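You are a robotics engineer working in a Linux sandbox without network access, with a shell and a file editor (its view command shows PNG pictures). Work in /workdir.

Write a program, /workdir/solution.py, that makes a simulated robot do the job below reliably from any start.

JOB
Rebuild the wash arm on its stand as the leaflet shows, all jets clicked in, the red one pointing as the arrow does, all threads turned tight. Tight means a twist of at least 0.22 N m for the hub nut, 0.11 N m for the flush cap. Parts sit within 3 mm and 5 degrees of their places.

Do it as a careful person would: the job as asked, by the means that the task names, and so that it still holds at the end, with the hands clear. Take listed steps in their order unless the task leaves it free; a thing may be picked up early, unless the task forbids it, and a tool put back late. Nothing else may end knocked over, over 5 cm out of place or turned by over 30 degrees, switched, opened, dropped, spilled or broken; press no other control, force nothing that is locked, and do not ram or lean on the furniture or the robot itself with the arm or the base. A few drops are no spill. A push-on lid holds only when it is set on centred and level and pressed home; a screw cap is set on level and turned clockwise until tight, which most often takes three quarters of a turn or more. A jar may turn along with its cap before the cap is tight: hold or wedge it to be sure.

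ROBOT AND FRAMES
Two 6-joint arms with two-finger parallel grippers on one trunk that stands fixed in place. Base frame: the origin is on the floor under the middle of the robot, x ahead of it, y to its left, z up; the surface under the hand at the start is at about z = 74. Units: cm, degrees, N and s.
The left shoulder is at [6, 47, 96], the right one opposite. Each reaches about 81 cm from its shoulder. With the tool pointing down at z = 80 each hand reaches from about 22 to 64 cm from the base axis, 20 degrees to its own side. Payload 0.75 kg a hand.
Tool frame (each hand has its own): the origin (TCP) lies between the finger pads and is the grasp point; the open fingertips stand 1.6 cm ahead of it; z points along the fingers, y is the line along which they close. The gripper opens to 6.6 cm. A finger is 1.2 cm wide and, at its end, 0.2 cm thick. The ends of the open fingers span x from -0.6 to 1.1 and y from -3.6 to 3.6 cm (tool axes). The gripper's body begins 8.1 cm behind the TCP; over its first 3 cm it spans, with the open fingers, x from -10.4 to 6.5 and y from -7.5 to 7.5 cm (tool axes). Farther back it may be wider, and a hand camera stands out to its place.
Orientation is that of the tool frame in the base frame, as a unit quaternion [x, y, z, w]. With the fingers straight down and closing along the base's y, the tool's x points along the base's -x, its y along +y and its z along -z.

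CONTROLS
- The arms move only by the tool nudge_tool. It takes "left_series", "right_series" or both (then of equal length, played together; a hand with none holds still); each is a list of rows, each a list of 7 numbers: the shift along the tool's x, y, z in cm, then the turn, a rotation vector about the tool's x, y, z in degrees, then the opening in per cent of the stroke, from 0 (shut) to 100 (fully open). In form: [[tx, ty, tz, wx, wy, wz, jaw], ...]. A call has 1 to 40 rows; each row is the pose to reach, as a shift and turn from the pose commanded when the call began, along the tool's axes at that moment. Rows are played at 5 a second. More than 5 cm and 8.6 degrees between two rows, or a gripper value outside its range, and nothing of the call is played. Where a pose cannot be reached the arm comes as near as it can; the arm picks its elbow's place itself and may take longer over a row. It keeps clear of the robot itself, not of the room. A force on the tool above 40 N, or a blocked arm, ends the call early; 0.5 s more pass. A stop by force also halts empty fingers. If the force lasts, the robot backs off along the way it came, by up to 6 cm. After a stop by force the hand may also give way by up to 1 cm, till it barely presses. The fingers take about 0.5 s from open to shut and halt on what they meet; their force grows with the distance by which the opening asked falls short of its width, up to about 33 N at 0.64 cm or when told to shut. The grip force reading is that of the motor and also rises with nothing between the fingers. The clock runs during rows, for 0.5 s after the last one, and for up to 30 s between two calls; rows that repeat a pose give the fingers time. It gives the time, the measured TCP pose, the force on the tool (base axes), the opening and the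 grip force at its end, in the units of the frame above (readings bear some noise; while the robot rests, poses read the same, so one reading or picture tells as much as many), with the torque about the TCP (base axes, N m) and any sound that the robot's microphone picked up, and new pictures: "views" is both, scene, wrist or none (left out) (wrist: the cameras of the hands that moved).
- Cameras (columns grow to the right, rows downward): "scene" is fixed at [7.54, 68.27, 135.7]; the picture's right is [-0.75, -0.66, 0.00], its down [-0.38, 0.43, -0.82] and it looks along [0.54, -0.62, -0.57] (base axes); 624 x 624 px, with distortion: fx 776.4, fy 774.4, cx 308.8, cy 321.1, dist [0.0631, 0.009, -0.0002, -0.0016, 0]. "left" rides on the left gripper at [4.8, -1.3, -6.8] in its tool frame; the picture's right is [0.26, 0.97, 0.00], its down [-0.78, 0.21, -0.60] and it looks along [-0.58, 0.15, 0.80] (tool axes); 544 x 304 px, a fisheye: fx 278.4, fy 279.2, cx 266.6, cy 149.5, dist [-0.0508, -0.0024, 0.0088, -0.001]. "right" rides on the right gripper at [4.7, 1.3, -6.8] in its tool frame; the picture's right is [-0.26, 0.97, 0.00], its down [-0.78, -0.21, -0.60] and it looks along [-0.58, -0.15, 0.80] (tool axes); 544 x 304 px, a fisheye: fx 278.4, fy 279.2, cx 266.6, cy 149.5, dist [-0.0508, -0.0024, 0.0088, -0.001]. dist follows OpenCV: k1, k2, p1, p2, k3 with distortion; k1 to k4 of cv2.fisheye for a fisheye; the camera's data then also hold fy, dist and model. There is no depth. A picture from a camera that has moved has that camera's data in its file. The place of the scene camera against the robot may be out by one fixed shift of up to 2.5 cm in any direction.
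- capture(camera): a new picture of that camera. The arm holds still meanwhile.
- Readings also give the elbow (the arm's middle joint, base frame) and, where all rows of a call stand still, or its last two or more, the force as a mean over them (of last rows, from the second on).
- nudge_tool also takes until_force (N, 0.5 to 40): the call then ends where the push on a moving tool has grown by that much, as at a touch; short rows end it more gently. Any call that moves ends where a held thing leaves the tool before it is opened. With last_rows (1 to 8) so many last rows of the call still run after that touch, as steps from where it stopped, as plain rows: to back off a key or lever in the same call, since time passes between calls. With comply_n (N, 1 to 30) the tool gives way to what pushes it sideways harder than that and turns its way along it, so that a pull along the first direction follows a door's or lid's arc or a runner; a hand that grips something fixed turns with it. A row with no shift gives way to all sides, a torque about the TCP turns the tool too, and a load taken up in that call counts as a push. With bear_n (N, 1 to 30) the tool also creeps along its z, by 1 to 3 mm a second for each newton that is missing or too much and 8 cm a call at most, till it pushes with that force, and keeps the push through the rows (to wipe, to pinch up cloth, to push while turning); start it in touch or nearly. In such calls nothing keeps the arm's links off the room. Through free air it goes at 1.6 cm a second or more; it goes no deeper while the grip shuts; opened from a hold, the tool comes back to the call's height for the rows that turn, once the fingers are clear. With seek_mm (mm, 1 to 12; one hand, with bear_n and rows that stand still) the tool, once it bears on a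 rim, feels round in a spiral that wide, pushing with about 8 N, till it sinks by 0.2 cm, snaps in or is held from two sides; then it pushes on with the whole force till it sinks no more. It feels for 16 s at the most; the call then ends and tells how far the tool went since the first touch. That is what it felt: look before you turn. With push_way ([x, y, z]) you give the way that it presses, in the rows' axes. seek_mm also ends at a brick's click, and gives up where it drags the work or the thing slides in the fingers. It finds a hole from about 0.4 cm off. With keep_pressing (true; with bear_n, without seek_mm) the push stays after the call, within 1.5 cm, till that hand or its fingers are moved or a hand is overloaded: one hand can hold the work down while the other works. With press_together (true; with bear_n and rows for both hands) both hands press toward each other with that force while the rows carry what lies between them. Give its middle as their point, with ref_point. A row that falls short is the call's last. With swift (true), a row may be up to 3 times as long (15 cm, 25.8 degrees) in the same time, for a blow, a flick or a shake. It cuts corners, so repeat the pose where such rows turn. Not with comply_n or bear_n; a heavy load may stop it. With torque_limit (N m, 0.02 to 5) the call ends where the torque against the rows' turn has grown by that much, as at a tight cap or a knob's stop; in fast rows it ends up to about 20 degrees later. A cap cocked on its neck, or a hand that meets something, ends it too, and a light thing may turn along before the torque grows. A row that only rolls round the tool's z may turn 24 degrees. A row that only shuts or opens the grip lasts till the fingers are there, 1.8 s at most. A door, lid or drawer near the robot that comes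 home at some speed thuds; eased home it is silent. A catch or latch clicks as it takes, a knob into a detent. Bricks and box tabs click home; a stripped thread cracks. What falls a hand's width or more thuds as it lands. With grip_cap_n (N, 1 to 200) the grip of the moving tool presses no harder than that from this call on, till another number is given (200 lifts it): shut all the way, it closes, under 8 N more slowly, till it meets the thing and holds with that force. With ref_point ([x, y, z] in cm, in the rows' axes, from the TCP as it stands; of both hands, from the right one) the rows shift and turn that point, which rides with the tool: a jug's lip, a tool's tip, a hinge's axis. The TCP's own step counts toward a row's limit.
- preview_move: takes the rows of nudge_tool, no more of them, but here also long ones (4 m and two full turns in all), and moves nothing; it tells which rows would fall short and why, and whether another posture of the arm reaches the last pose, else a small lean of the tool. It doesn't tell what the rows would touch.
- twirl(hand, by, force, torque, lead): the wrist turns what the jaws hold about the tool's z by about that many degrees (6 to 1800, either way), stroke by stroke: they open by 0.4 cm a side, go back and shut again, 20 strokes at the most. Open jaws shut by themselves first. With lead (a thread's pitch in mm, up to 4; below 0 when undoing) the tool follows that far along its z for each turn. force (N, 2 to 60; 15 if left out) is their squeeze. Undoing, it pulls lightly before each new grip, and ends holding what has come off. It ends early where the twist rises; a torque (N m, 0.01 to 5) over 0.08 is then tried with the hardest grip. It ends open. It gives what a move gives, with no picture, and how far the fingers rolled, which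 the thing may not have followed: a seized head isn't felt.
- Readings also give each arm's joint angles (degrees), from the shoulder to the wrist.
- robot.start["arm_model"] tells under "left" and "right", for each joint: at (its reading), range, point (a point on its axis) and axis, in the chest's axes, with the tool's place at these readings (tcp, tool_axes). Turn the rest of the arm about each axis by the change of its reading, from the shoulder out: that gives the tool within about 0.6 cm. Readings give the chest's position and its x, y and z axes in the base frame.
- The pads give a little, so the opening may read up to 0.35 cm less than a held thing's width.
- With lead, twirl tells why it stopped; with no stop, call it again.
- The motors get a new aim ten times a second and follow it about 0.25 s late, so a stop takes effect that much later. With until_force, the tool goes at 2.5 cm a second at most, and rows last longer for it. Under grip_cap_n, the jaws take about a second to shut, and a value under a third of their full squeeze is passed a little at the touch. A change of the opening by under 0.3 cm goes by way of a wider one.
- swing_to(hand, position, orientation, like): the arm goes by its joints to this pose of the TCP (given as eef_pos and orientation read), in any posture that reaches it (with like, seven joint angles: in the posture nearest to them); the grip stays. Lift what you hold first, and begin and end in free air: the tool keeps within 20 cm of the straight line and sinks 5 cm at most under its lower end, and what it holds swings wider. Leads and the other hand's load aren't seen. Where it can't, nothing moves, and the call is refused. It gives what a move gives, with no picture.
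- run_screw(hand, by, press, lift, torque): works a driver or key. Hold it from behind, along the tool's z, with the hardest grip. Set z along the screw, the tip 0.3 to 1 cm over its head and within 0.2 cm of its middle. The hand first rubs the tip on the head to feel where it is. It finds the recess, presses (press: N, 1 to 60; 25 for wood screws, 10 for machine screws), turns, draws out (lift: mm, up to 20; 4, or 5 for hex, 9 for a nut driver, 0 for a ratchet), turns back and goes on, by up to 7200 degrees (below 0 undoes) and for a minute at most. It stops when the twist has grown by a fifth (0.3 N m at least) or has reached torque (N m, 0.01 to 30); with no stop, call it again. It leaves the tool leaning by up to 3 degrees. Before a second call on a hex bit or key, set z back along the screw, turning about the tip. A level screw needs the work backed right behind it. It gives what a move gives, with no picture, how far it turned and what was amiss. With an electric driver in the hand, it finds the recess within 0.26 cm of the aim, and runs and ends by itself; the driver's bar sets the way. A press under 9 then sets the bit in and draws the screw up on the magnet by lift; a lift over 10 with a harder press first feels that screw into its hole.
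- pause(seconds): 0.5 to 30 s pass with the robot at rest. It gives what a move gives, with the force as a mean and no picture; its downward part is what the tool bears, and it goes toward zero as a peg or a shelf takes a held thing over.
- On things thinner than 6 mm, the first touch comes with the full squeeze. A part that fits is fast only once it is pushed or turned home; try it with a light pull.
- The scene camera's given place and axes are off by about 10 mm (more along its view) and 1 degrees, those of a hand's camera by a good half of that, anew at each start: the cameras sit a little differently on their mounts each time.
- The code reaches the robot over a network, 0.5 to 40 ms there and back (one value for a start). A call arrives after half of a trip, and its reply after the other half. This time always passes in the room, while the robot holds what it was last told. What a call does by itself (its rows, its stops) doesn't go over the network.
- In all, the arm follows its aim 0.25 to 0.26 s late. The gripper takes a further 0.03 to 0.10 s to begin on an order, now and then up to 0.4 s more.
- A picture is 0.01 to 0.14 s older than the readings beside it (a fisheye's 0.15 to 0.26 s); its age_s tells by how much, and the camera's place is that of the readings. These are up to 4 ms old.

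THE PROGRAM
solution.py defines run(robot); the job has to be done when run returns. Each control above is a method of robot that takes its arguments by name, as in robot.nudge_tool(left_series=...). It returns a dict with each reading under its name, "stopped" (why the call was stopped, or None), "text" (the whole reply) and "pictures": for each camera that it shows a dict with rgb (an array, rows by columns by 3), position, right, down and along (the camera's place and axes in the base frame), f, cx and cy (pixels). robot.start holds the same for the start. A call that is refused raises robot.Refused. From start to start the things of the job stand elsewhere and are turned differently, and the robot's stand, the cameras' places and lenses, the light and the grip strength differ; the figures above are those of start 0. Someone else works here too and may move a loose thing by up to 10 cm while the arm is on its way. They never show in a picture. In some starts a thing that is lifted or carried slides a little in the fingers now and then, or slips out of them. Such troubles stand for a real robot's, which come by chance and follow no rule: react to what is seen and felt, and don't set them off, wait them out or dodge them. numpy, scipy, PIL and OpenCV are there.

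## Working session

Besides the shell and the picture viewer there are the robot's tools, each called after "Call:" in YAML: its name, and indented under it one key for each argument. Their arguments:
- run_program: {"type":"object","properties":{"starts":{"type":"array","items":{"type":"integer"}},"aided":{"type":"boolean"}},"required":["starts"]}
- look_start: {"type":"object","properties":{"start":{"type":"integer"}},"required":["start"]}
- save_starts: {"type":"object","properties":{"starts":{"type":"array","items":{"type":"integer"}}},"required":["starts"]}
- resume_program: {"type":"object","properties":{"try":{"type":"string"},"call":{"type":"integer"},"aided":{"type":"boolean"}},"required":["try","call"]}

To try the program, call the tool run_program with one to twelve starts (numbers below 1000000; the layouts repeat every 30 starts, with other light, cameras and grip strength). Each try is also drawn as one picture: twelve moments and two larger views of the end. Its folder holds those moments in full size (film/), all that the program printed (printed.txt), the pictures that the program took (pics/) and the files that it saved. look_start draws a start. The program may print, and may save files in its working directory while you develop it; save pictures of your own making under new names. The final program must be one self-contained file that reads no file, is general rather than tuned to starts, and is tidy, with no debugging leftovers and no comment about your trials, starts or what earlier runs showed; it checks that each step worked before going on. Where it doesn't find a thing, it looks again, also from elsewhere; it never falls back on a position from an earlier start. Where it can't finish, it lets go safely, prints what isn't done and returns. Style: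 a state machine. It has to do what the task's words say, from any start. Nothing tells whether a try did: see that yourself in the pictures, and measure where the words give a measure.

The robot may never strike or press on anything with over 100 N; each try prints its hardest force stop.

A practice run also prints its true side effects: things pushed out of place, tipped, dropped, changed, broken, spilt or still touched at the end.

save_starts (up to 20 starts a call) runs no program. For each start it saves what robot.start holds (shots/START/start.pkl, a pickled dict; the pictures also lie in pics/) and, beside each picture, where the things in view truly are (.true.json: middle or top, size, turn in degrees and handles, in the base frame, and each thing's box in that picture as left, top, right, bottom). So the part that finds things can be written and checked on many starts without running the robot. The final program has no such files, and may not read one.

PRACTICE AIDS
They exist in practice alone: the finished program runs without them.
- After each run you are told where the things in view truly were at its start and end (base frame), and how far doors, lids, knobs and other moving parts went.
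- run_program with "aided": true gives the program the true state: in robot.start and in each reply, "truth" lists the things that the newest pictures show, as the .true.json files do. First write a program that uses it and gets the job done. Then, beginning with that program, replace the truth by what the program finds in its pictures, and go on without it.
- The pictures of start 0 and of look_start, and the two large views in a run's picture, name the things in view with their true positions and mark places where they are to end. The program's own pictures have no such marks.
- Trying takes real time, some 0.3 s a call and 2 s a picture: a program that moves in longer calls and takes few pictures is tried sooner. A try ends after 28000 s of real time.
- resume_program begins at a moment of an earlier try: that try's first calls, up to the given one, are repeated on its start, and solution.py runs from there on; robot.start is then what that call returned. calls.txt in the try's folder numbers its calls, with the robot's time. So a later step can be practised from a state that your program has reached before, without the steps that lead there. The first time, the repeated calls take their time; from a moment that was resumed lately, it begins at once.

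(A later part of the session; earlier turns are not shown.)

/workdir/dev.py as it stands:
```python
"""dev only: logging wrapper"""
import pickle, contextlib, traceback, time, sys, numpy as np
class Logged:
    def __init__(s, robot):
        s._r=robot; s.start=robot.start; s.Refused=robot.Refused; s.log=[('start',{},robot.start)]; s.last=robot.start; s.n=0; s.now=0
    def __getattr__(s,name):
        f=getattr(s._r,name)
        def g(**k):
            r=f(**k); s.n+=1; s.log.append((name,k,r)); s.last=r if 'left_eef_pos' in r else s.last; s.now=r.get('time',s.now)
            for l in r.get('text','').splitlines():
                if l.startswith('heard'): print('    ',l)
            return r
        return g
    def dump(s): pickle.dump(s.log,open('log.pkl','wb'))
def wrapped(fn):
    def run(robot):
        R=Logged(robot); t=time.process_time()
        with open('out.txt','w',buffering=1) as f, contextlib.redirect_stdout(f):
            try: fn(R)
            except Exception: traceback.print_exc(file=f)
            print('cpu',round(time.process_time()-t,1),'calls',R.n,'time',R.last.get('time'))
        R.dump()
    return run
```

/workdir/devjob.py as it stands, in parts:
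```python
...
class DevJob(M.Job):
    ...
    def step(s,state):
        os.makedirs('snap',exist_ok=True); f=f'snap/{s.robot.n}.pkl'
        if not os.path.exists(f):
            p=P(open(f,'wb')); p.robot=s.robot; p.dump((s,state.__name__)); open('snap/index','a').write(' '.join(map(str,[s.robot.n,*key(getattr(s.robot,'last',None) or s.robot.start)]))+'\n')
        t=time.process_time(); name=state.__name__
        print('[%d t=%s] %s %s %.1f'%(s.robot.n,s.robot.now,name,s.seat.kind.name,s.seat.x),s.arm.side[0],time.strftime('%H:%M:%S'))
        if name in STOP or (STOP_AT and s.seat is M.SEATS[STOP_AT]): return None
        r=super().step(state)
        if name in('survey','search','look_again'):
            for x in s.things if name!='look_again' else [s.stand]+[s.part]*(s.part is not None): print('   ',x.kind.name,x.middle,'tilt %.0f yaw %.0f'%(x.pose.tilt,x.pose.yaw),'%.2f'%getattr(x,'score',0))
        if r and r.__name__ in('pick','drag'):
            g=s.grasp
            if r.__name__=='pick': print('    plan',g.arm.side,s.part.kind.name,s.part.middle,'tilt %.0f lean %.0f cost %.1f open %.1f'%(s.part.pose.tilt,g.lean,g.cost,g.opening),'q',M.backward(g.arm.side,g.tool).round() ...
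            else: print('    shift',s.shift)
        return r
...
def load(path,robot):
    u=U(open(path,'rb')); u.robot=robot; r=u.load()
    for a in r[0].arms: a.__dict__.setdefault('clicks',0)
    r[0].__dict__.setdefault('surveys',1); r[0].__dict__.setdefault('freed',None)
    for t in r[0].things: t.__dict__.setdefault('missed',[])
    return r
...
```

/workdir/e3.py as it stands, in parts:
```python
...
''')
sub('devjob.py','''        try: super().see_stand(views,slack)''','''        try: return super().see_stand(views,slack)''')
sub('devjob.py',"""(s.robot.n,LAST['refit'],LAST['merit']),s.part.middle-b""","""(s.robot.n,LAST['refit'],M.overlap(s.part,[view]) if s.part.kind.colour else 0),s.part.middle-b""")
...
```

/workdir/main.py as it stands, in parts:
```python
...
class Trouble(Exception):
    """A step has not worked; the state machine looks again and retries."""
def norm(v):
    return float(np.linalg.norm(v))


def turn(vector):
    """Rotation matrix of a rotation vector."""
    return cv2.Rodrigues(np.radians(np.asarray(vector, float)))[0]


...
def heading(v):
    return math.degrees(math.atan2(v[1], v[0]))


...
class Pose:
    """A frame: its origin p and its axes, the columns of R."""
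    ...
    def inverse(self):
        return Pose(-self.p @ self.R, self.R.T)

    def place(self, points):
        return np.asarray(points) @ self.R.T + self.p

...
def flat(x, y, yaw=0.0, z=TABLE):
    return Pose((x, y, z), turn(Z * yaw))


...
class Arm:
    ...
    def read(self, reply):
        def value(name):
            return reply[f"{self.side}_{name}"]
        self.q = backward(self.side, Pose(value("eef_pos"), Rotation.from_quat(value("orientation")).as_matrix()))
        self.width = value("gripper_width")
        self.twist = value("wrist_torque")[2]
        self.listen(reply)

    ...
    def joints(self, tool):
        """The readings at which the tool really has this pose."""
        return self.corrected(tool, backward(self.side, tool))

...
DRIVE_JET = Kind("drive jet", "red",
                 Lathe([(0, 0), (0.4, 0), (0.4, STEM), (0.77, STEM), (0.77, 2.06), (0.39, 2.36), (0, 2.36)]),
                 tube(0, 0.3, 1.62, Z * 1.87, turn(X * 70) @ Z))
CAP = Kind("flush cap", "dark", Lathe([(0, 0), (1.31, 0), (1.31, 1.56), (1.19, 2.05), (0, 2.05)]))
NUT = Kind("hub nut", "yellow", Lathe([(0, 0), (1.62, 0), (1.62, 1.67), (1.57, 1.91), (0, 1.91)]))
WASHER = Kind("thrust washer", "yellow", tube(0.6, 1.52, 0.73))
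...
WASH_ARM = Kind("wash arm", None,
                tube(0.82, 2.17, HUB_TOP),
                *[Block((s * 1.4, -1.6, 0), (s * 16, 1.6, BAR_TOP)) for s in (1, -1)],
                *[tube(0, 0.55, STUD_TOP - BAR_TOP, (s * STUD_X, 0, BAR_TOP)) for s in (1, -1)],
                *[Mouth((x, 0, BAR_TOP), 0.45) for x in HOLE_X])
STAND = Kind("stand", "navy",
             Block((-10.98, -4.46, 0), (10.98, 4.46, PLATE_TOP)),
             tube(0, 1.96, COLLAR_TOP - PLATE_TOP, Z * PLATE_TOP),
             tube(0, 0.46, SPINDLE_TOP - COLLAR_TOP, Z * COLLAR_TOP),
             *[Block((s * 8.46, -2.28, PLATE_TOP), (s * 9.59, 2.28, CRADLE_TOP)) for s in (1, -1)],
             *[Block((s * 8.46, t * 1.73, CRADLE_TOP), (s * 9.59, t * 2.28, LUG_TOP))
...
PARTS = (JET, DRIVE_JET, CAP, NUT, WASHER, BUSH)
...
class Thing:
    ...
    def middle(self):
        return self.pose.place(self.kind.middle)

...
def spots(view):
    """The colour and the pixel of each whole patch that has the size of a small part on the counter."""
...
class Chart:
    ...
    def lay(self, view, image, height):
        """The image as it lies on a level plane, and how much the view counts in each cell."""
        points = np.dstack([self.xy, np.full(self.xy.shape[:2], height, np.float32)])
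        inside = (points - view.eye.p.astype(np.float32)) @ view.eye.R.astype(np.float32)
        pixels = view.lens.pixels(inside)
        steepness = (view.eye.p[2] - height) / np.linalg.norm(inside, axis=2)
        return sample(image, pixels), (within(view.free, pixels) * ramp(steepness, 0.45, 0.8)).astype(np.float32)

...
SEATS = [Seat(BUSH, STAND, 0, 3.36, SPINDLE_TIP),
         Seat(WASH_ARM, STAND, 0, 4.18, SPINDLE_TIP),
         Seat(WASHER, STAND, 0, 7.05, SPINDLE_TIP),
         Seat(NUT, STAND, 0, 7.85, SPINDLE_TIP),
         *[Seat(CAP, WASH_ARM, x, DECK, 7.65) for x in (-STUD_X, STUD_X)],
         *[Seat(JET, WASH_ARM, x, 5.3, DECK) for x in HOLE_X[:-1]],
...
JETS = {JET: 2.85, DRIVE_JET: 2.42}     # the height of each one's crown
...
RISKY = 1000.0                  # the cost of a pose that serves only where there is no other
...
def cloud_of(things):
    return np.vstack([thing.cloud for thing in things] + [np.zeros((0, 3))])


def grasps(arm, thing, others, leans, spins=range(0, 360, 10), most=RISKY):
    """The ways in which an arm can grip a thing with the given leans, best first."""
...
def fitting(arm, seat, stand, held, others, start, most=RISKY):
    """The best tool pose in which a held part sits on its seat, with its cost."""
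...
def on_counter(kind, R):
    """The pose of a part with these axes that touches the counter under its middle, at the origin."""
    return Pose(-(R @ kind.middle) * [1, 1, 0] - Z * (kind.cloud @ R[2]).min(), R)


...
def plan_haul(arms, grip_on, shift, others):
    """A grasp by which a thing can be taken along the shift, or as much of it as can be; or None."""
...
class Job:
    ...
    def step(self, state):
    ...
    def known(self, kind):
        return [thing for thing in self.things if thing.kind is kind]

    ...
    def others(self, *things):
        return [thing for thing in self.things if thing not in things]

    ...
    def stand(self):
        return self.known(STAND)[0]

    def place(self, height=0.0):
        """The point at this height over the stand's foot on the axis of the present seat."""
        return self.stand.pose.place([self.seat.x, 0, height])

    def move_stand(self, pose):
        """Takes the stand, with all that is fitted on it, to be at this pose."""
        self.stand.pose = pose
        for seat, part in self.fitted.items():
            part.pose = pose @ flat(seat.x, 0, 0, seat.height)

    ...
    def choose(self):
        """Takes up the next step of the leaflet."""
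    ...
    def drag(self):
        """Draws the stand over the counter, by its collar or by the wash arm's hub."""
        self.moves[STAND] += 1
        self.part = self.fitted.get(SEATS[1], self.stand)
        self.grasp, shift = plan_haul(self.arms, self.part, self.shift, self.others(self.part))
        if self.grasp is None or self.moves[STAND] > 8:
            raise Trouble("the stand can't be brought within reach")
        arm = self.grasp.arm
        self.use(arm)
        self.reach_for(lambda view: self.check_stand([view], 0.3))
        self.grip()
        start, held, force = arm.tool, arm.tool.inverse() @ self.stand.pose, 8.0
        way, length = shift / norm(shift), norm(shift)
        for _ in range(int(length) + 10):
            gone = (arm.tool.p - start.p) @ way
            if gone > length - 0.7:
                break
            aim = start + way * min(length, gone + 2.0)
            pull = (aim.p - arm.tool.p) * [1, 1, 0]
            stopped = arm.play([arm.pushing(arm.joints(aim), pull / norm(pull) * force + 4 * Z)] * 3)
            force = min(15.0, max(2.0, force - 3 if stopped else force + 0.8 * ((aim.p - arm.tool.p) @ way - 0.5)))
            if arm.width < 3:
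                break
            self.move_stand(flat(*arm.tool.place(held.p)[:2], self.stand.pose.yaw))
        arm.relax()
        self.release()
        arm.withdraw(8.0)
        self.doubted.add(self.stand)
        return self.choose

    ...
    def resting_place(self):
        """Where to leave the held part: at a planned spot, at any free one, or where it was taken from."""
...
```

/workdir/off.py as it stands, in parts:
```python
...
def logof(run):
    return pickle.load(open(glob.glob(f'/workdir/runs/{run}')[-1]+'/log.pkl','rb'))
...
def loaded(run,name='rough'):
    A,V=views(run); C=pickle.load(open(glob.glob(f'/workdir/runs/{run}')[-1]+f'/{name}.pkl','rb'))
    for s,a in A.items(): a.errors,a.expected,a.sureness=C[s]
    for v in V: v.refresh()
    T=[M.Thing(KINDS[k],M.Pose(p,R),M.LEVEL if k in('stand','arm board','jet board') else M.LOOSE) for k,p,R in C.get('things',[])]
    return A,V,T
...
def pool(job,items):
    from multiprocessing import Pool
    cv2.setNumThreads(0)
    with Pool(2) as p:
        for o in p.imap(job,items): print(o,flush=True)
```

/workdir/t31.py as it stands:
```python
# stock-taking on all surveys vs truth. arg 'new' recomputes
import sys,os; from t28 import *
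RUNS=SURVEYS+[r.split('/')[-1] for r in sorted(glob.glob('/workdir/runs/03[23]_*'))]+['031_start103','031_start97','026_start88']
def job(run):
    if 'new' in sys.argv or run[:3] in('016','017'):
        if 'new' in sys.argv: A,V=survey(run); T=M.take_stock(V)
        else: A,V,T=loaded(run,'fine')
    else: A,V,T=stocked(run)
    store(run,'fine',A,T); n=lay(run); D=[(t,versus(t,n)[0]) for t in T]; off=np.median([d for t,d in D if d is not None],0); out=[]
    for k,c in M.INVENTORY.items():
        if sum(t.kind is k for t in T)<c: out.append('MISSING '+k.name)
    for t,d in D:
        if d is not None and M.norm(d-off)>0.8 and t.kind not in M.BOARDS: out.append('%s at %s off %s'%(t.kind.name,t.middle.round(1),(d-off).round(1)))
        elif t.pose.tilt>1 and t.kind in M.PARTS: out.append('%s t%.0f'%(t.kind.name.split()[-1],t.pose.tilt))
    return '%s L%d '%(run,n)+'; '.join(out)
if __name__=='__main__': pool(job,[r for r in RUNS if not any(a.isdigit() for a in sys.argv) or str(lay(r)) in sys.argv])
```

```bash
cd /workdir; cat src/d_shapes.py; cat src/f_find.py
```

```text
# ---------------------------------------------------------------- shapes of the things

def circle(count, start=0.0):
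    a = start + (np.arange(count) + 0.5) * 2 * np.pi / count
    return np.c_[np.cos(a), np.sin(a), 0 * a]


def spaced(a, b, step):
    """Points on the line from a to b, each in the middle of its share."""
    count = max(2, int(round(norm(np.subtract(b, a)) / step)))
    return np.linspace(a, b, 2 * count + 1)[1::2]


class Shape:
    """A solid in a frame of its own, within the box from low to high.

    outline(eye) gives points on the edges that show from there, their tangents, their outward
    directions and their weights: 1 on the silhouette, CREASE on an edge between two visible faces.
    """

    CREASE = 0.5

    def crossing(self, points, eye):
        """Which lines of sight cross the box, and from what depth to what depth."""
        points, eye = self.frame.local(points), self.frame.local(eye)
        way = (eye - points) / np.linalg.norm(eye - points, axis=1)[:, None] + 1e-9
        a, b = (self.low - points) / way, (self.high - points) / way
        near, far = np.maximum(np.minimum(a, b).max(1), 0.06), np.maximum(a, b).min(1)
        return near < far, points + way * near[:, None], points + way * far[:, None]

    def hides(self, points, eye):
        hit, near, far = self.crossing(points, eye)
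        if hit.any():
            hit[hit] = self.inside(np.linspace(near[hit], far[hit], 14)).any(0)
        return hit


class Block(Shape):
    """A box; its edges are used up to the given distance from the corners."""

    def __init__(self, low, high, rounded=0.0):
        self.frame = Pose()
        self.corners = np.array([np.minimum(low, high), np.maximum(low, high)], float)
        self.low, self.high = self.corners[0] + 0.04, self.corners[1] - 0.04
        self.hulls = [np.array([[self.corners[i, 0], self.corners[j, 1], self.corners[k, 2]]
                                for i, j, k in np.ndindex(2, 2, 2)])]
        edges = []
        for axis, i, j in np.ndindex(2 if rounded else 3, 2, 2):
            along, first, second = np.roll(np.eye(3), -axis, 0)
            base = self.corners[i] * first + self.corners[j] * second
            ends = base + self.corners * along + np.outer([rounded, -rounded], along)
            edges += [(p, along, first * (2 * i - 1), second * (2 * j - 1))
                      for p in spaced(*ends, 0.35 + norm(ends[1] - ends[0]) / 40)]
        self.points, self.tangents, self.first, self.second = np.array(edges).transpose(1, 0, 2)
        x, y, z = (np.linspace(a, b, 2 + int((b - a) / 0.45)) for a, b in self.corners.T)
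        self.cloud = np.r_[np.stack(np.meshgrid(x, y, z[-1]), -1).reshape(-1, 3), self.hulls[0]]

    def hides(self, points, eye):
        return self.crossing(points, eye)[0]

    def outline(self, eye):
        a, b = (((eye - self.points) * face).sum(1) > 0 for face in (self.first, self.second))
        return self.points, self.tangents, self.first + self.second, (a ^ b) + self.CREASE * (a & b)


class Lathe(Shape):
    """A solid of revolution; its profile (r, z) runs counter-clockwise round its section."""

    CELL = 0.02

    def __init__(self, profile, at=(0, 0, 0), axis=Z):
        self.frame, self.profile = Pose(at, swing(Z, axis)), np.array(profile, float)
        radius, height = self.profile.max(0)
        self.low, self.high = np.array([-radius, -radius, 0]), np.array([radius, radius, height])
        self.count = int(12 + 12 * radius)
        self.steps = np.roll(self.profile, -1, 0) - self.profile
        self.normals = self.steps[:, ::-1] * [1, -1] / np.linalg.norm(self.steps, axis=1)[:, None]
        section = np.zeros((int(height / self.CELL) + 12, int(radius / self.CELL) + 6), np.uint8)
        cv2.fillPoly(section, [np.round(self.profile / self.CELL).astype(np.int32) + [0, 5]], 1)
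        self.section = cv2.erode(section, np.ones((5, 5), np.uint8)) > 0
        walls = [(a, a + step) for a, step in zip(self.profile, self.steps) if step[1] > 0]
        self.hulls = [self.frame.place(np.vstack([circle(20) * r + Z * z for r, z in wall])) for wall in walls]
        self.cloud = self.frame.place(np.vstack([circle(int(4 + 16 * r)) * r + Z * z for a, b in walls
                                                 for r, z in np.linspace(a, b, 2 + int((b - a)[1] / 0.45))]))
        self.flanks = np.array([(*p, *step, *n) for a, step, n in zip(self.profile, self.steps, self.normals)
                                if n[0] > 0.1 and norm(step) > 0.25 for p in spaced(a, a + step, 0.25)]
                               ).reshape(-1, 6)

    def inside(self, points):
        rows = np.clip(points[..., 2] / self.CELL + 5.5, 0, self.section.shape[0] - 1)
        columns = np.minimum(np.hypot(points[..., 0], points[..., 1]) / self.CELL + 0.5, self.section.shape[1] - 1)
        return self.section[rows.astype(int), columns.astype(int)]

    def outline(self, eye):
        eye = self.frame.local(eye)
        reach, toward = math.hypot(eye[0], eye[1]) + 1e-9, math.atan2(eye[1], eye[0])
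        out = circle(self.count, toward)

        def revolve(rz):
            return rz[:, 0, None, None] * out + rz[:, 1, None, None] * Z
        before = np.roll(self.normals, 1, 0)
        rims, first, second = revolve(self.profile), revolve(before), revolve(self.normals)
        a, b = (((eye - rims) * face).sum(-1) > 0 for face in (first, second))
        sharp = ((before * self.normals).sum(1) < 0.5)[:, None]
        weights = ((a ^ b) + self.CREASE * (a & b & sharp)) * (self.profile[:, :1] > 0)
        parts = [(rims.reshape(-1, 3), np.tile(out[:, [1, 0, 2]] * [-1, 1, 0], (len(rims), 1)),
                  (first + second).reshape(-1, 3), weights.ravel())]
        r, z, dr, dz, nr, nz = self.flanks.T[:, :, None]
        cosine = (r - nz * (eye[2] - z) / nr) / reach
        for sign in (1, -1):
            angle = toward + sign * np.arccos(np.clip(cosine, -1, 1))
            u = np.cos(angle) * X + np.sin(angle) * Y
            parts.append((u * r + Z * z, u * dr + Z * dz, u * nr + Z * nz, 1.0 * (abs(cosine[:, 0]) < 1)))
        points, tangents, outward, weights = (np.concatenate(column) for column in zip(*parts))
        return self.frame.place(points), tangents @ self.frame.R.T, outward @ self.frame.R.T, weights


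class Mouth(Shape):
    """The rim of a round hole in a face that looks up."""

    def __init__(self, at, radius):
        self.at, self.radius, self.hulls, self.cloud = np.array(at, float), radius, [], np.zeros((0, 3))

    def hides(self, points, eye):
        return np.zeros(len(points), bool)

    def outline(self, eye):
        out = circle(20)
        return self.at + out * self.radius, np.cross(Z, out), out, np.full(len(out), 1.0 * (eye[2] > self.at[2]))


class Kind(Shape):
    """A sort of thing: its shapes, with the origin in the middle of its underside, and its colour."""

    def __init__(self, name, colour, *shapes):
        self.name, self.colour, self.shapes, self.frame = name, colour, shapes, Pose()
        self.cloud = np.vstack([shape.cloud for shape in shapes])
        self.low, self.high = self.cloud.min(0), self.cloud.max(0)
        self.height, self.radius = self.high[2], shapes[0].high[0]
        self.middle = Z * self.height / 2

    def hides(self, points, eye):
        hit = self.crossing(points, eye)[0]
        if hit.any():
            hit[hit] = np.any([shape.hides(points[hit], eye) for shape in self.shapes], 0)
        return hit

    def outline(self, eye):
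        columns = [np.concatenate(column) for column in zip(*[shape.outline(eye) for shape in self.shapes])]
        shown = columns[3] > 0
        shown[shown] = ~self.hides(columns[0][shown], eye)
        return [column[shown] for column in columns]


def tube(inner, outer, height, at=(0, 0, 0), axis=Z):
    return Lathe([(inner, 0), (outer, 0), (outer, height), (inner, height)], at, axis)


BAR_TOP, HUB_TOP, STUD_TOP, STUD_X, HOLE_X = 1.73, 2.72, 3.3, 14.32, (-10.5, -7.5, -4.5, 4.5, 7.5, 10.5)
ARROW = np.array([12.1, 0.0, BAR_TOP])
PLATE_TOP, COLLAR_TOP, CRADLE_TOP, LUG_TOP, SPINDLE_TOP = 0.92, 3.09, 3.98, 4.94, 9.13
BOARD_TOP, STEM = 0.63, 0.77

JET = Kind("spray jet", "blue",
           Lathe([(0, 0), (0.4, 0), (0.4, STEM), (0.77, STEM), (0.77, 2.01), (0.38, 2.74), (0, 2.74)]))
DRIVE_JET = Kind("drive jet", "red",
                 Lathe([(0, 0), (0.4, 0), (0.4, STEM), (0.77, STEM), (0.77, 2.06), (0.39, 2.36), (0, 2.36)]),
                 tube(0, 0.3, 1.62, Z * 1.87, turn(X * 70) @ Z))
CAP = Kind("flush cap", "dark", Lathe([(0, 0), (1.31, 0), (1.31, 1.56), (1.19, 2.05), (0, 2.05)]))
NUT = Kind("hub nut", "yellow", Lathe([(0, 0), (1.62, 0), (1.62, 1.67), (1.57, 1.91), (0, 1.91)]))
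WASHER = Kind("thrust washer", "yellow", tube(0.6, 1.52, 0.73))
BUSH = Kind("bearing bush", None,
            Lathe([(0.48, 0), (1.58, 0), (1.58, 0.82), (0.78, 0.82), (0.78, 2.91), (0.48, 2.91)]))
WASH_ARM = Kind("wash arm", None,
                tube(0.82, 2.17, HUB_TOP),
                *[Block((s * 1.4, -1.6, 0), (s * 16, 1.6, BAR_TOP)) for s in (1, -1)],
                *[tube(0, 0.55, STUD_TOP - BAR_TOP, (s * STUD_X, 0, BAR_TOP)) for s in (1, -1)],
                *[Mouth((x, 0, BAR_TOP), 0.45) for x in HOLE_X])
STAND = Kind("stand", "navy",
             Block((-10.98, -4.46, 0), (10.98, 4.46, PLATE_TOP)),
             tube(0, 1.96, COLLAR_TOP - PLATE_TOP, Z * PLATE_TOP),
             tube(0, 0.46, SPINDLE_TOP - COLLAR_TOP, Z * COLLAR_TOP),
             *[Block((s * 8.46, -2.28, PLATE_TOP), (s * 9.59, 2.28, CRADLE_TOP)) for s in (1, -1)],
             *[Block((s * 8.46, t * 1.73, CRADLE_TOP), (s * 9.59, t * 2.28, LUG_TOP))
               for s in (1, -1) for t in (1, -1)])
ARM_BOARD = Kind("arm board", "green",
                 Block((-16.5, -9, 0), (16.5, 9, BOARD_TOP), 1.5),
                 *[Block((s * 8.57, -7.97, BOARD_TOP), (s * 9.43, -2.05, 1.16)) for s in (1, -1)])
JET_BOARD = Kind("jet board", None,
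                 Block((-10.5, -9, 0), (10.5, 9, BOARD_TOP), 1.5),
                 *[tube(0.5, 0.86, 1.06, (x, y, BOARD_TOP)) for x in (-7, -1.5) for y in (-5.5, 0, 5.5)])
BOARDS = (ARM_BOARD, JET_BOARD)
PARTS = (JET, DRIVE_JET, CAP, NUT, WASHER, BUSH)


# ---------------------------------------------------------------- finding things

COUNTER = np.array([[21.0, -64.0], [83.0, 60.0]])


class Chart:
    """A grid over a part of the counter, on to which pictures are laid as seen from above."""

    def __init__(self, area, cell):
        self.low, self.cell = area[0], cell
        self.size = tuple(int(n) for n in (area[1] - area[0]) / cell)
        self.xy = (np.stack(np.meshgrid(*map(np.arange, self.size)), -1) * cell + self.low).astype(np.float32)

    def lay(self, view, image, height):
        """The image as it lies on a level plane, and how much the view counts in each cell."""
        points = np.dstack([self.xy, np.full(self.xy.shape[:2], height, np.float32)])
        inside = (points - view.eye.p.astype(np.float32)) @ view.eye.R.astype(np.float32)
        pixels = view.lens.pixels(inside)
        steepness = (view.eye.p[2] - height) / np.linalg.norm(inside, axis=2)
        return sample(image, pixels), (within(view.free, pixels) * ramp(steepness, 0.45, 0.8)).astype(np.float32)

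    def raised(self, image, view, height, other):
        """A view's map of one level plane, carried over to another."""
        scale = (view.eye.p[2] - other) / (view.eye.p[2] - height)
        foot = (view.eye.p[:2] - self.low) / self.cell
        return cv2.warpAffine(image, np.c_[np.eye(2) * scale, foot * (1 - scale)], self.size)

    def peaks(self, views, heights, respond, apart, least, count):
        """The places in space where the views agree best that there is what respond looks for."""
        level, sums = float(np.mean(heights)), np.zeros((len(heights), *self.xy.shape[:2], 2), np.float32)
        for view in views:
            response = np.dstack(respond(view, level)).astype(np.float32)
            sums += [self.raised(response, view, level, height) for height in heights]
        scores = sums[..., 0] / (sums[..., 1] + 0.5)
        height = heights[scores.argmax(0)]
        return [np.r_[self.xy[cell], height[cell]] for cell in self.summits(scores.max(0), apart, least)[:count]]

    def summits(self, score, apart, least):
        """The cells where a score is highest, best first."""
        cells = np.argwhere((score == ndimage.maximum_filter(score, int(2 * apart / self.cell))) & (score > least))
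        return sorted(map(tuple, cells), key=lambda cell: -score[cell])

    def grain(self, view, height):
        """The direction of the edges in a view, as a unit vector at twice their angle, and its weight."""
        image, weight = self.lay(view, view.rgb, height)
        image = cv2.GaussianBlur(np.sqrt(image), (0, 0), 0.7)
        gx, gy = cv2.Sobel(image, -1, 1, 0), cv2.Sobel(image, -1, 0, 1)
        scale = weight / ((gx * gx + gy * gy).sum(2) + 6.0)
        return (gx * gx - gy * gy).sum(2) * scale, 2 * (gx * gy).sum(2) * scale, weight

    def stencil(self, reach):
        steps = np.arange(-int(reach / self.cell), int(reach / self.cell) + 1) * self.cell
        return np.meshgrid(steps, steps)

    def rings(self, *radii):
        """Looks for level circles of these radii round one centre."""
        x, y = self.stencil(max(radii) + 0.4)
        r = np.hypot(x, y) + 1e-9
        band = sum(np.exp(-0.5 * ((r - radius) / 0.09) ** 2) / radius for radius in radii)
        stencils = [band / band.sum() * factor for factor in ((x * x - y * y) / r ** 2, 2 * x * y / r ** 2, 1)]

        def respond(view, height):
            a, b, weight = (cv2.filter2D(image, -1, s) for image, s in zip(self.grain(view, height), stencils))
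            return a + b, weight
        return respond

    def pit(self, view, height):
        """Looks for a small dark spot with white all round."""
        image, weight = self.lay(view, cv2.GaussianBlur(view.rgb.min(2), (0, 0), 0.6), height)
        spot = np.ones((int(1.1 / self.cell) | 1,) * 2, np.uint8)
        ground = cv2.morphologyEx(image, cv2.MORPH_CLOSE, spot)
        depth = (1 - image / (ground + 1)) * ramp(ground, 70, 140)
        return cv2.GaussianBlur(depth, (0, 0), 0.25 / self.cell) * weight, weight

    def patch(self, kind):
        """Looks for a patch of a part's colour."""
        def respond(view, height):
            mask, weight = self.lay(view, view.mask(kind.colour), height)
            near, far = ([cv2.GaussianBlur(image, (0, 0), size / self.cell) for image in (mask * weight, weight)]
                         for size in (0.35 + 0.3 * kind.radius, 1.0 + kind.radius))
            return near[0] - far[0] * near[1] / (far[1] + 0.01), near[1]
        return respond


def around(point, reach):
    return np.clip([point[:2] - reach, point[:2] + reach], *COUNTER)


def overlap(thing, views):
    """How well a part's silhouette covers the patch of its colour, from 0 to 1."""
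    both, either = 0.0, 60.0
    for view in views:
        if thing.shows_in(view):
            hulls = [view.pixels(thing.pose.place(hull)) for shape in thing.kind.shapes for hull in shape.hulls]
            scale = view.lens.f[0] / norm(thing.middle - view.eye.p)
            low = np.maximum(np.vstack(hulls).min(0) - scale, 0).astype(int)
            high = (np.vstack(hulls).max(0) + scale).astype(int)
            mask, free = (image[low[1]:high[1], low[0]:high[0]] for image in (view.mask(thing.kind.colour), view.free))
            shape = np.zeros(mask.shape, np.uint8)
            for hull in hulls:
                fill_hull(shape, hull - low)
            both += (mask * shape * free).sum() * 150 / scale ** 2
            either += (np.maximum(mask * grow(shape, round(0.4 * scale)), shape) * free).sum() * 150 / scale ** 2
    return both / either


def placed(kind, point, local, R, spread=LOOSE):
    """A thing with its own point local at the given point."""
    return Thing(kind, Pose(point - R @ local, R), spread)


def best_of(things, score, count=1):
    for thing in things:
        thing.score = score(thing)
    return sorted(things, key=lambda thing: -thing.score)[:count]


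def merit(thing, views, scene):
    """How well a thing's pose explains the pictures; one that sinks into the counter counts less."""
    score = support(thing, views, scene)
    if thing.kind.colour and thing.kind in PARTS:
        score = (score + overlap(thing, views)) / 2
    return score - 0.2 * max(0.0, TABLE - 0.2 - thing.cloud[:, 2].min())


def likeliest(tries, views, scene):
    """The best of some poses of a part, or its standing upright on the counter or a board."""
    best = best_of(tries, lambda thing: merit(thing, views, scene))[0]
    for level in TABLE + np.array([0, BOARD_TOP]):
        if abs(best.middle[2] - best.kind.middle[2] - level) < 0.35:
            yaw = max(tries, key=lambda thing: thing.score + (thing.axis[2] > 0.9)).pose.yaw
            upright = fit(Thing(best.kind, flat(*best.middle[:2], yaw, level), LEVEL), views, (3, 2, 1.5), scene)
            upright.score = merit(upright, views, scene) + 0.03
            best = max(best, upright, key=lambda thing: thing.score)
    return best


def hollow(thing, end, views):
    """Above 0 where the views show a dark hole in a part's top (end 1) or underside (-1), below 0 where it is plain."""
    points = thing.pose.place(np.r_[circle(8) * 0.3, circle(8) * 1.0] + thing.kind.middle * (1 + end))
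    evidence = 0.0
    for view in views:
        facing = -end * thing.axis @ view.rays(view.pixels(points[0]))
        if facing > 0.25 and view.sees(points).all():
            levels = sample(view.rgb, view.pixels(points)[None])[0].mean(1)
            evidence += facing * (0.72 - np.percentile(levels[:8], 25) / (np.median(levels[8:]) + 1))
    return evidence


def part_at(kind, middle, views, scene):
    """The pose of a coloured part that explains the pictures best: upright, upside down or lying."""
    spins = [turn(Z * spin) for spin in range(0, 360, 45 if kind is DRIVE_JET else 360)]
    leans = [np.eye(3)] + [turn(X * 180)] * (kind in (JET, DRIVE_JET))
    leans += [turn(axis * (20 if kind is WASHER else 90)) for axis in circle(8)]
    tries = [placed(kind, middle, kind.middle, lean @ spin) for lean in leans for spin in spins]
    tries = best_of(tries, lambda thing: overlap(thing, views) + 0.05 * (thing.axis[2] > 0.99), 7 + len(spins))
    tries = [fit(thing, views, (7, 4, 2.5), scene, by_colour=True) for thing in tries]
    tries = [fit(thing, views, (2.5, 1.5), scene) for thing in best_of(tries, lambda t: overlap(t, views), 5)]
    best = likeliest(tries, views, scene)
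    if kind in (CAP, NUT) and hollow(best, 1, views) > hollow(best, -1, views) + 0.1:
        score, best = best.score, placed(kind, best.middle, kind.middle, best.pose.R @ turn(X * 180))
        fit(best, views, (2.5, 1.5), scene).score = score
    return best


def taken(point, scene):
    """Whether a known thing, other than a board, is at this place."""
    return any(thing.kind not in BOARDS and cKDTree(thing.cloud).query(point)[0] < min(0.95, 0.7 * thing.kind.radius)
               or thing.kind in (WASH_ARM, *PARTS) and norm(thing.middle - point) < thing.kind.radius for thing in scene)


def find_parts(kind, views, area, scene, count):
    chart = Chart(area, 0.2)
    middles = chart.peaks(views, TABLE + np.arange(0.4, 3.7, 0.4), chart.patch(kind), 1.1 * kind.radius, 0.2, 12)
    return [part_at(kind, middle, views, scene) for middle in [m for m in middles if not taken(m, scene)][:count + 2]]


def find_bushes(views, area, scene):
    """Finds the bush by the circles of its bore and of its flange."""
    chart, tries = Chart(area, 0.12), []
    leans = [np.eye(3)] + [turn(lean * axis) for lean in (15, 30) for axis in circle(8)]
    sockets = [Thing(Kind("socket", None, tube(0, 0.86, 1.06)), board.pose @ shape.frame)
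               for board in scene if board.kind is JET_BOARD for shape in JET_BOARD.shapes[1:]]
    for respond, z in ((chart.pit, BUSH.height), (chart.rings(1.58), 0.82)):
        points = chart.peaks(views, TABLE + z + np.array([0, 0.35, 0.7]), respond, 1.5, 0.12, 40)
        for point in [point for point in points if not taken(point, [*scene, *sockets])][:5]:
            tries += best_of([placed(BUSH, point, Z * z, R) for R in leans], lambda t: support(t, views, scene), 4)
    tries = best_of([fit(thing, views, (7, 5, 3), scene) for thing in tries], lambda t: merit(t, views, scene), 4)
    return [likeliest([fit(thing, views, (3, 2, 1.5), scene)], views, scene) for thing in tries]


def find_wash_arms(views, area, scene):
    chart, found = Chart(area, 0.15), []
    for hub in chart.peaks(views, TABLE + np.arange(2.8, 5.7, 0.4), chart.rings(0.83, 2.17), 2.0, 0.15, 4):
        poses = [placed(WASH_ARM, hub, Z * HUB_TOP, turn(Z * yaw) @ turn(Y * pitch)).pose
                 for yaw in np.arange(0, 360, 1.5) for pitch in (-6, -3, 0, 3, 6)]
        arrows = np.array([pose.place(ARROW) for pose in poses])[:, None] + np.r_[circle(6) * 0.25, [0 * Z]]
        redness = sum(sample(view.mask("red"), view.pixels(arrows)) * view.sees(arrows) for view in views).mean(1)
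        if redness.max() > 0.15:
            pose = poses[redness.argmax()]
            found += [fit(placed(WASH_ARM, hub, Z * HUB_TOP, pose.R @ turn(X * roll)), views, (6, 4, 2.5, 1.5), scene)
                      for roll in (-10, 0, 10)]
    return found


def find_slabs(kind, views, area, scene):
    """Finds the stand or a board by the rectangle of its top face."""
    chart, (length, width, top) = Chart(area, 0.3), kind.shapes[0].corners[1]
    if kind.colour:
        laid = [chart.lay(view, view.mask(kind.colour), TABLE + top) for view in views]
        laid = [((2 * mask - 1) * weight, weight) for mask, weight in laid]
    else:
        laid = [chart.grain(view, TABLE + top) for view in views]
    *maps, weight = np.sum(laid, 0)
    maps = [image / (weight + 0.5) for image in maps]
    x, y = chart.stencil(math.hypot(length, width) + 2)
    yaws, scores = np.arange(0, 180, 3.0), []
    for c, s in zip(np.cos(np.radians(yaws)), np.sin(np.radians(yaws))):
        u, v = abs(x * c + y * s) - length, abs(y * c - x * s) - width
        beyond = np.maximum(u, v)
        if kind.colour:
            stencils = [(beyond < 0) * 1.0 - 0.5 * ((beyond > 0) & (beyond < 2))]
        else:
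            band = np.exp(-0.5 * (beyond / 0.35) ** 2) * np.sign(u - v)
            stencils = [band * (c * c - s * s), band * 2 * c * s]
        scores.append(sum(cv2.filter2D(image, -1, stencil, borderType=cv2.BORDER_CONSTANT)
                          for image, stencil in zip(maps, stencils)))
    best, yaw = np.max(scores, 0), yaws[np.argmax(scores, 0)]
    return [fit(Thing(kind, flat(*chart.xy[cell], yaw[cell] + half), LEVEL), views, (6, 4, 2.5), scene)
            for cell in chart.summits(best, 4.0, 0.0)[:1 if kind.colour else 6] for half in (0, 180)]


def find(kind, views, area=COUNTER, scene=(), count=1):
    """Up to count things of a kind that the views show within an area, apart from those of the scene."""
    if kind in PARTS and kind.colour:
        found, least = find_parts(kind, views, area, scene, count), 0.55
    elif kind is BUSH:
        found, least = find_bushes(views, area, scene), 0.48
    else:
        found = find_wash_arms(views, area, scene) if kind is WASH_ARM else find_slabs(kind, views, area, scene)
        found, least = best_of(found, lambda thing: support(thing, views, scene)), 0.4 if kind is WASH_ARM else 0.2
    kept = []
    for thing in sorted(found, key=lambda thing: -thing.score):
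        if thing.score > least and (kind not in PARTS or not taken(thing.middle, [*scene, *kept])):
            kept.append(thing)
    return kept[:count]


INVENTORY = {STAND: 1, ARM_BOARD: 1, JET_BOARD: 1, WASH_ARM: 1, NUT: 1, WASHER: 1, CAP: 2, JET: 5, DRIVE_JET: 1, BUSH: 1}


def stood_still(thing, views, scene):
    """Whether each picture that should show much of a thing does show it."""
    return all(support(thing, [edges.view], scene) > 0.18 for edges in traces(thing, views, scene) if edges.weights.sum() > 60)


def take_stock(views):
    """Calibrates the arms from the pictures of the survey, and gives the things that they show."""
    for arm in dict.fromkeys(view.arm for view in views):
        calibrate_mount(arm, [view for view in views if view.arm is arm])
    calibrate_roughly(views)
    slabs = [Thing(Kind(kind.name, kind.colour, kind.shapes[0]), thing.pose, LEVEL)
             for kind in (STAND, ARM_BOARD) for thing in find_slabs(kind, views, COUNTER, ())[:1]]
    calibrate(slabs, views, (20, 14, 10, 7, 5), by_colour=True)
    things = []
    for kind, count in INVENTORY.items():
        things += find(kind, views, COUNTER, things, count)
        if kind is JET_BOARD:
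            calibrate(things, views, (5, 3, 2))
    calibrate(things, views, (2.5, 1.5, 1.5))
    return things
```

```bash
cd /workdir; python3 - <<'E'
s=open('devjob.py').read()
s=s.replace("len(s.spots[0]) if s.spots else ''","(len(s.spots[0]) if hasattr(s.spots[0],'__len__') else 'pose') if s.spots else ''")
open('devjob.py','w').write(s)
E
cat > t46.py <<'E'
# offline planner-only simulator with random disturbances
import sys,time,traceback,io,contextlib
from t31 import *
from main import *
class Rb(Fake):
    class Refused(Exception): pass
class Sim(Job):
    def say(s,t): s.out.append(t)
    def survey(s): return s.choose
    def search(s): raise Trouble('search')
    def look_again(s):
        s.doubted.clear(); return s.choose
    def review(s): return None
    def finish(s): return None
    def give_up(s): return None
    def unclicked(s): return 0
    def recover(s):
        if s.held is not None: return s.put_down
        return s.choose
    def free(s,thing,pose,gap=0.3):
        c=pose.place(thing.kind.cloud); o=cloud_of(s.others(thing))
        low=o[o[:,2]<c[:,2].max()+0.3]
        return cKDTree(low[:,:2]).query(c[:,:2])[0].min()>gap and c[:,0].min()>23 and c[:,0].max()<78 and abs(c[:,1]).max()<55
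    def shove(s,thing):
        for _ in range(50):
            d=turn(Z*s.rng.uniform(0,360))[:,0]*s.rng.uniform(3,10)
            if thing.kind is STAND:
                grp=[thing,*s.fitted.values()]; c=cloud_of(grp)+d
                if cKDTree(cloud_of(s.others(*grp))[:,:2]).query(c[:,:2])[0].min()>0.5 and c[:,0].min()>21:
                    s.move_stand(thing.pose+d); s.say('SHOVE stand %s'%thing.middle[:2].round()); return
            elif thing.kind in PARTS:
                pose=flat(*(thing.middle+d)[:2],thing.pose.yaw)@on_counter(thing.kind,np.eye(3) if thing.kind not in JETS else turn(Y*90))
                if s.free(thing,pose,1.0): thing.pose=pose; s.say('SHOVE %s %s'%(thing.kind.name,thing.middle[:2].round())); return
    def drop(s,thing,at):
        for k in range(200):
            d=turn(Z*s.rng.uniform(0,360))[:,0]*s.rng.uniform(0,5+k/10)
            R=turn(Y*90)@turn(Z*s.rng.choice([18,162])) if thing.kind in JETS else np.eye(3)
            if thing.kind in (NUT,CAP,WASHER) and s.rng.random()<s.flip: R=turn(Y*s.rng.choice([90,180])) if thing.kind is not WASHER else R
            pose=flat(*(at+d)[:2],s.rng.uniform(0,360))@on_counter(thing.kind,R)
            if s.free(thing,pose,0.1): thing.pose=pose; s.say('DROP %s %s t%.0f'%(thing.kind.name,thing.middle[:2].round(),pose.tilt)); return
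    def drag(s):
        s.moves[STAND]+=1; s.part=s.fitted.get(SEATS[1],s.stand)
        s.grasp,shift=plan_haul(s.arms,s.part,s.shift,s.others(s.part))
        if s.grasp is None or s.moves[STAND]>8: raise Trouble("the stand can't be brought within reach")
        s.say('drag %s'%shift[:2].round()); s.move_stand(s.stand.pose+shift); s.doubted.add(s.stand); return s.choose
    def pick(s):
        g=s.grasp; s.arm=g.arm; s.n+=1
        if s.rng.random()<s.p and s.part.kind in PARTS: s.shove(s.part); return s.choose
        if s.rng.random()<s.p/2: s.shove(s.stand); return s.choose
        if g.cost>=RISKY: s.say('RISKY %s %.0f'%(s.part.kind.name,g.cost))
        g.arm.q=g.arm.joints(g.tool); s.origin,s.held=s.part.pose,g.held
        if s.rng.random()<s.p and s.part.kind in PARTS:
            s.held=None; s.drop(s.part,s.part.middle+(s.place()-s.part.middle)*s.rng.choice([0,1,s.rng.random()])); return s.choose
        return s.purpose
    def insert(s):
        tool=fitting(s.arm,s.seat,s.stand.pose,s.held,s.others(s.part),s.arm.tool,math.inf)[1]
        if tool is None: raise Trouble('cant fit')
        if s.seat.kind is WASH_ARM and abs((s.stand.pose.inverse()@tool@s.held).yaw)>90: s.move_stand(s.stand.pose@flat(0,0,180,0))
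        s.fitted[s.seat]=s.part; s.move_stand(s.stand.pose); s.held=None; return s.choose
    def put_down(s):
        pose=s.resting_place(); part=s.part; s.held=s.freed=None
        s.say('%s>%s%s'%(part.kind.name.split()[-1],pose.p[:2].round(),'t%.0f'%pose.tilt if pose.tilt>1 else ''))
        if part.kind is WASH_ARM: part.pose=pose
        elif pose.tilt<45: part.pose=flat(*pose.place(part.kind.middle)[:2],pose.yaw)
        elif part.kind is DRIVE_JET: part.pose=flat(*pose.place(part.kind.middle)[:2],heading(pose.R[:,2]))@on_counter(DRIVE_JET,turn(Y*90)@turn(Z*(18 if (pose.R[:,1]@np.cross(Z,pose.R[:,2]))>0 else 162)))
        else: part.pose=pose
        return s.choose
def make(r,seed,p,flip):
    A,V,T=loaded(r,'fine'); J=Sim(Rb(logof(r)[0][2])); J.arms=list(A.values()); J.arm=J.arms[0]; J.things=T; J.out=[]; J.n=0
    J.rng=np.random.default_rng(seed*100+lay(r)); J.p=p; J.flip=flip; return J
def job(a):
    r,seed=a; J=make(r,seed,P,FLIP); t=time.time(); st=J.choose; f=io.StringIO()
    try:
        for k in range(400):
            with contextlib.redirect_stdout(f): st=J.step(st)
            if f.getvalue(): J.say('!'+f.getvalue().strip()); f=io.StringIO()
            if not st: break
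    except Exception: J.say(traceback.format_exc())
    ok=len(J.fitted)==12
    return '%s L%d s%d %s picks %d cpu %.0f '%('ok' if ok else 'FAIL',lay(r),seed,r,J.n,time.time()-t)+(' | '.join(o for o in J.out if not ok or o[0] in '!R'))
P,FLIP=0.06,0.3
if __name__=='__main__':
    seeds=eval(sys.argv[1]); L=[int(a) for a in sys.argv[2:]]
    R={lay(r):r for r in RUNS}
    pool(job,[(R[n],s) for s in seeds for n in (L or range(30))])
E
export OMP_NUM_THREADS=1 OPENBLAS_NUM_THREADS=1; timeout 560 python3 t46.py [1] 2>&1 | cut -c1-900
```

```text
ok L0 s1 032_start120 picks 21 cpu 66 
ok L1 s1 016_start31 picks 23 cpu 90 
ok L2 s1 032_start122 picks 15 cpu 58 
FAIL L3 s1 032_start123 picks 19 cpu 141 drag [-6.  4.] | DROP flush cap [ 55. -20.] t180 | drag [-5. -6.] | jet>[ 46. -15.] | jet>[ 46. -15.] | jet>[ 46. -15.] | jet>[ 46. -15.] | RISKY flush cap 1016 | cap>[43.  2.]t90 | cap>[36.  8.]t22 | SHOVE stand [35. -6.] | SHOVE spray jet [48. -8.] | !spray jet, plan_clearing: there is no way to fit the spray jet from where it is | !spray jet, plan_clearing: there is no way to fit the spray jet from where it is | !spray jet, plan_clearing: there is no way to fit the spray jet from where it is | !spray jet, plan_clearing: there is no way to fit the spray jet from where it is | !spray jet, plan_clearing: there is no way to fit the spray jet from where it is | !spray jet, plan_clearing: there is no way to fit the spray jet from where it is | !spray jet, plan_clearing: there is no way to fit the spray jet from where it is | !spray jet, plan_clearing
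ok L4 s1 032_start124 picks 22 cpu 52 
ok L5 s1 032_start125 picks 16 cpu 42 
FAIL L6 s1 032_start126 picks 14 cpu 31 jet>[28. 17.] | drag [-5. -2.] | bush>[ 46. -12.]t10 | SHOVE hub nut [55.  6.] | DROP hub nut [55.  6.] t90 | nut>[43. -3.]t30 | cap>[40.  2.] | !spray jet, search: search | !spray jet, search: search | !spray jet, search: search | !spray jet, search: search | !spray jet, search: search | !spray jet, search: search | !spray jet, search: search
ok L7 s1 031_start97 picks 20 cpu 49 
ok L8 s1 016_start38 picks 15 cpu 32 
ok L9 s1 017_start39 picks 18 cpu 52 
ok L10 s1 032_start130 picks 18 cpu 47 
ok L11 s1 032_start131 picks 28 cpu 57 
ok L12 s1 017_start42 picks 19 cpu 38 
ok L13 s1 031_start103 picks 20 cpu 85 
ok L14 s1 032_start134 picks 19 cpu 36 
ok L15 s1 033_start135 picks 22 cpu 73 
```

```bash
cd /workdir; export OMP_NUM_THREADS=1 OPENBLAS_NUM_THREADS=1; nohup python3 t46.py [1] 16 17 18 19 20 21 22 23 24 25 26 27 28 29 > t46a.out 2>&1 &
cd /workdir; cat > t47.py <<'E'
from t46 import *
R={lay(r):r for r in RUNS}; L,seed=int(sys.argv[1]),int(sys.argv[2])
J=make(R[L],seed,P,FLIP); st=J.choose
while st:
    st=J.step(st)
    if st==J.recover: break
print(J.out)
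for t in J.things: print(t.kind.name,t.middle,'t%.0f yaw %.0f'%(t.pose.tilt,t.pose.yaw),t in J.fitted.values(),J.moves[t])
print(J.part.middle,J.part.axis,J.seat.x,J.place())
pickle.dump(([(t.kind.name,t.pose.p,t.pose.R) for t in J.things]),open('/tmp/st.pkl','wb'))
E
export OMP_NUM_THREADS=1 OPENBLAS_NUM_THREADS=1; timeout 500 python3 t47.py 3 1
```

```text
spray jet, plan_clearing: there is no way to fit the spray jet from where it is
['drag [-6.  4.]', 'DROP flush cap [ 55. -20.] t180', 'drag [-5. -6.]', 'jet>[ 46. -15.]', 'jet>[ 46. -15.]', 'jet>[ 46. -15.]', 'jet>[ 46. -15.]', 'RISKY flush cap 1016', 'cap>[43.  2.]t90', 'cap>[36.  8.]t22', 'SHOVE stand [35. -6.]', 'SHOVE spray jet [48. -8.]']
stand [35.44 -5.7  78.6 ] t0 yaw 119 False 0
arm board [56.05 30.78 74.57] t0 yaw 1 False 0
jet board [ 51.79 -30.97  74.84] t0 yaw -0 False 0
wash arm [35.44 -5.7  79.87] t0 yaw 119 True 0
hub nut [35.43 -5.7  82.84] t0 yaw 119 True 0
thrust washer [35.44 -5.7  81.45] t0 yaw 119 True 0
flush cap [28.51  6.83 81.11] t0 yaw 119 True 8
flush cap [ 42.36 -18.24  81.12] t0 yaw 119 True 0
spray jet [48.49 -7.94 74.76] t90 yaw 20 False 9
spray jet [52.93 -8.34 75.35] t0 yaw -4 False 0
spray jet [53.74  3.3  75.35] t0 yaw -2 False 0
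spray jet [ 68.76 -31.02  75.37] t0 yaw -5 False 0
spray jet [ 40.51 -14.89  80.71] t0 yaw 119 True 0
drive jet [ 35.17 -32.25  75.34] t0 yaw 175 False 0
bearing bush [35.44 -5.7  78.85] t0 yaw 119 True 0
[48.49 -7.94 74.76] [0.94 0.34 0.  ] -7.5 [ 39.06 -12.27  74.04]
```

```bash
cd /workdir; cat >> t47.py <<'E'
P_=J.part
from t46 import *
import dill
E
sed -i '$d' t47.py; sed -i '$d' t47.py; sed -i '$d' t47.py
cat > t48.py <<'E'
from t46 import *
R={lay(r):r for r in RUNS}
J=make(R[3],1,0,0)
for t,(k,p,Rm) in zip(J.things,pickle.load(open('/tmp/st.pkl','rb'))): t.pose=Pose(p,Rm)
for seat in SEATS:
    for t in J.things:
        if t.kind is seat.kind and norm(t.pose.p-J.stand.pose.place([seat.x,0,seat.height]))<.3: J.fitted[seat]=t
print(len(J.fitted))
J.part=J.known(JET)[0]; st=J.choose(); print(st.__name__,J.shift,J.part.middle)
part=J.part=J.known(JET)[0]
pm=J.plan_move
def spy(o,m):
    t=time.time(); r=pm(o,m); print('  plan_move',J.part.middle,len(o),m,r and (r.arm.side,r.lean,round(r.cost)),len(J.spots),'%.0fs'%(time.time()-t)); return r
J.plan_move=spy
for k in range(4):
    st=J.step(st); print(st.__name__,J.part.middle)
    if st==J.pick: break
for arm in J.arms:
    for lean in LEANS:
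        for sg in (1,-1):
            for g in itertools.islice(grasps(arm,part,J.others(part),[sg*lean]),1): print(arm.side,sg*lean,round(g.cost))
E
export OMP_NUM_THREADS=1 OPENBLAS_NUM_THREADS=1; timeout 500 python3 t48.py; cat t46a.out | cut -c1-700
```

```text
7
plan_fitting [0. 0. 0.] [48.49 -7.94 74.76]
plan_clearing [48.49 -7.94 74.76]
  plan_move [48.49 -7.94 74.76] 14 1000.0 ('right', np.float64(-90.0), 4) 77 12s
pick [48.49 -7.94 74.76]
right 90.0 19
right -90.0 4
ok L16 s1 017_start46 picks 33 cpu 163 
ok L17 s1 017_start47 picks 33 cpu 156 
ok L18 s1 033_start138 picks 19 cpu 71 
```

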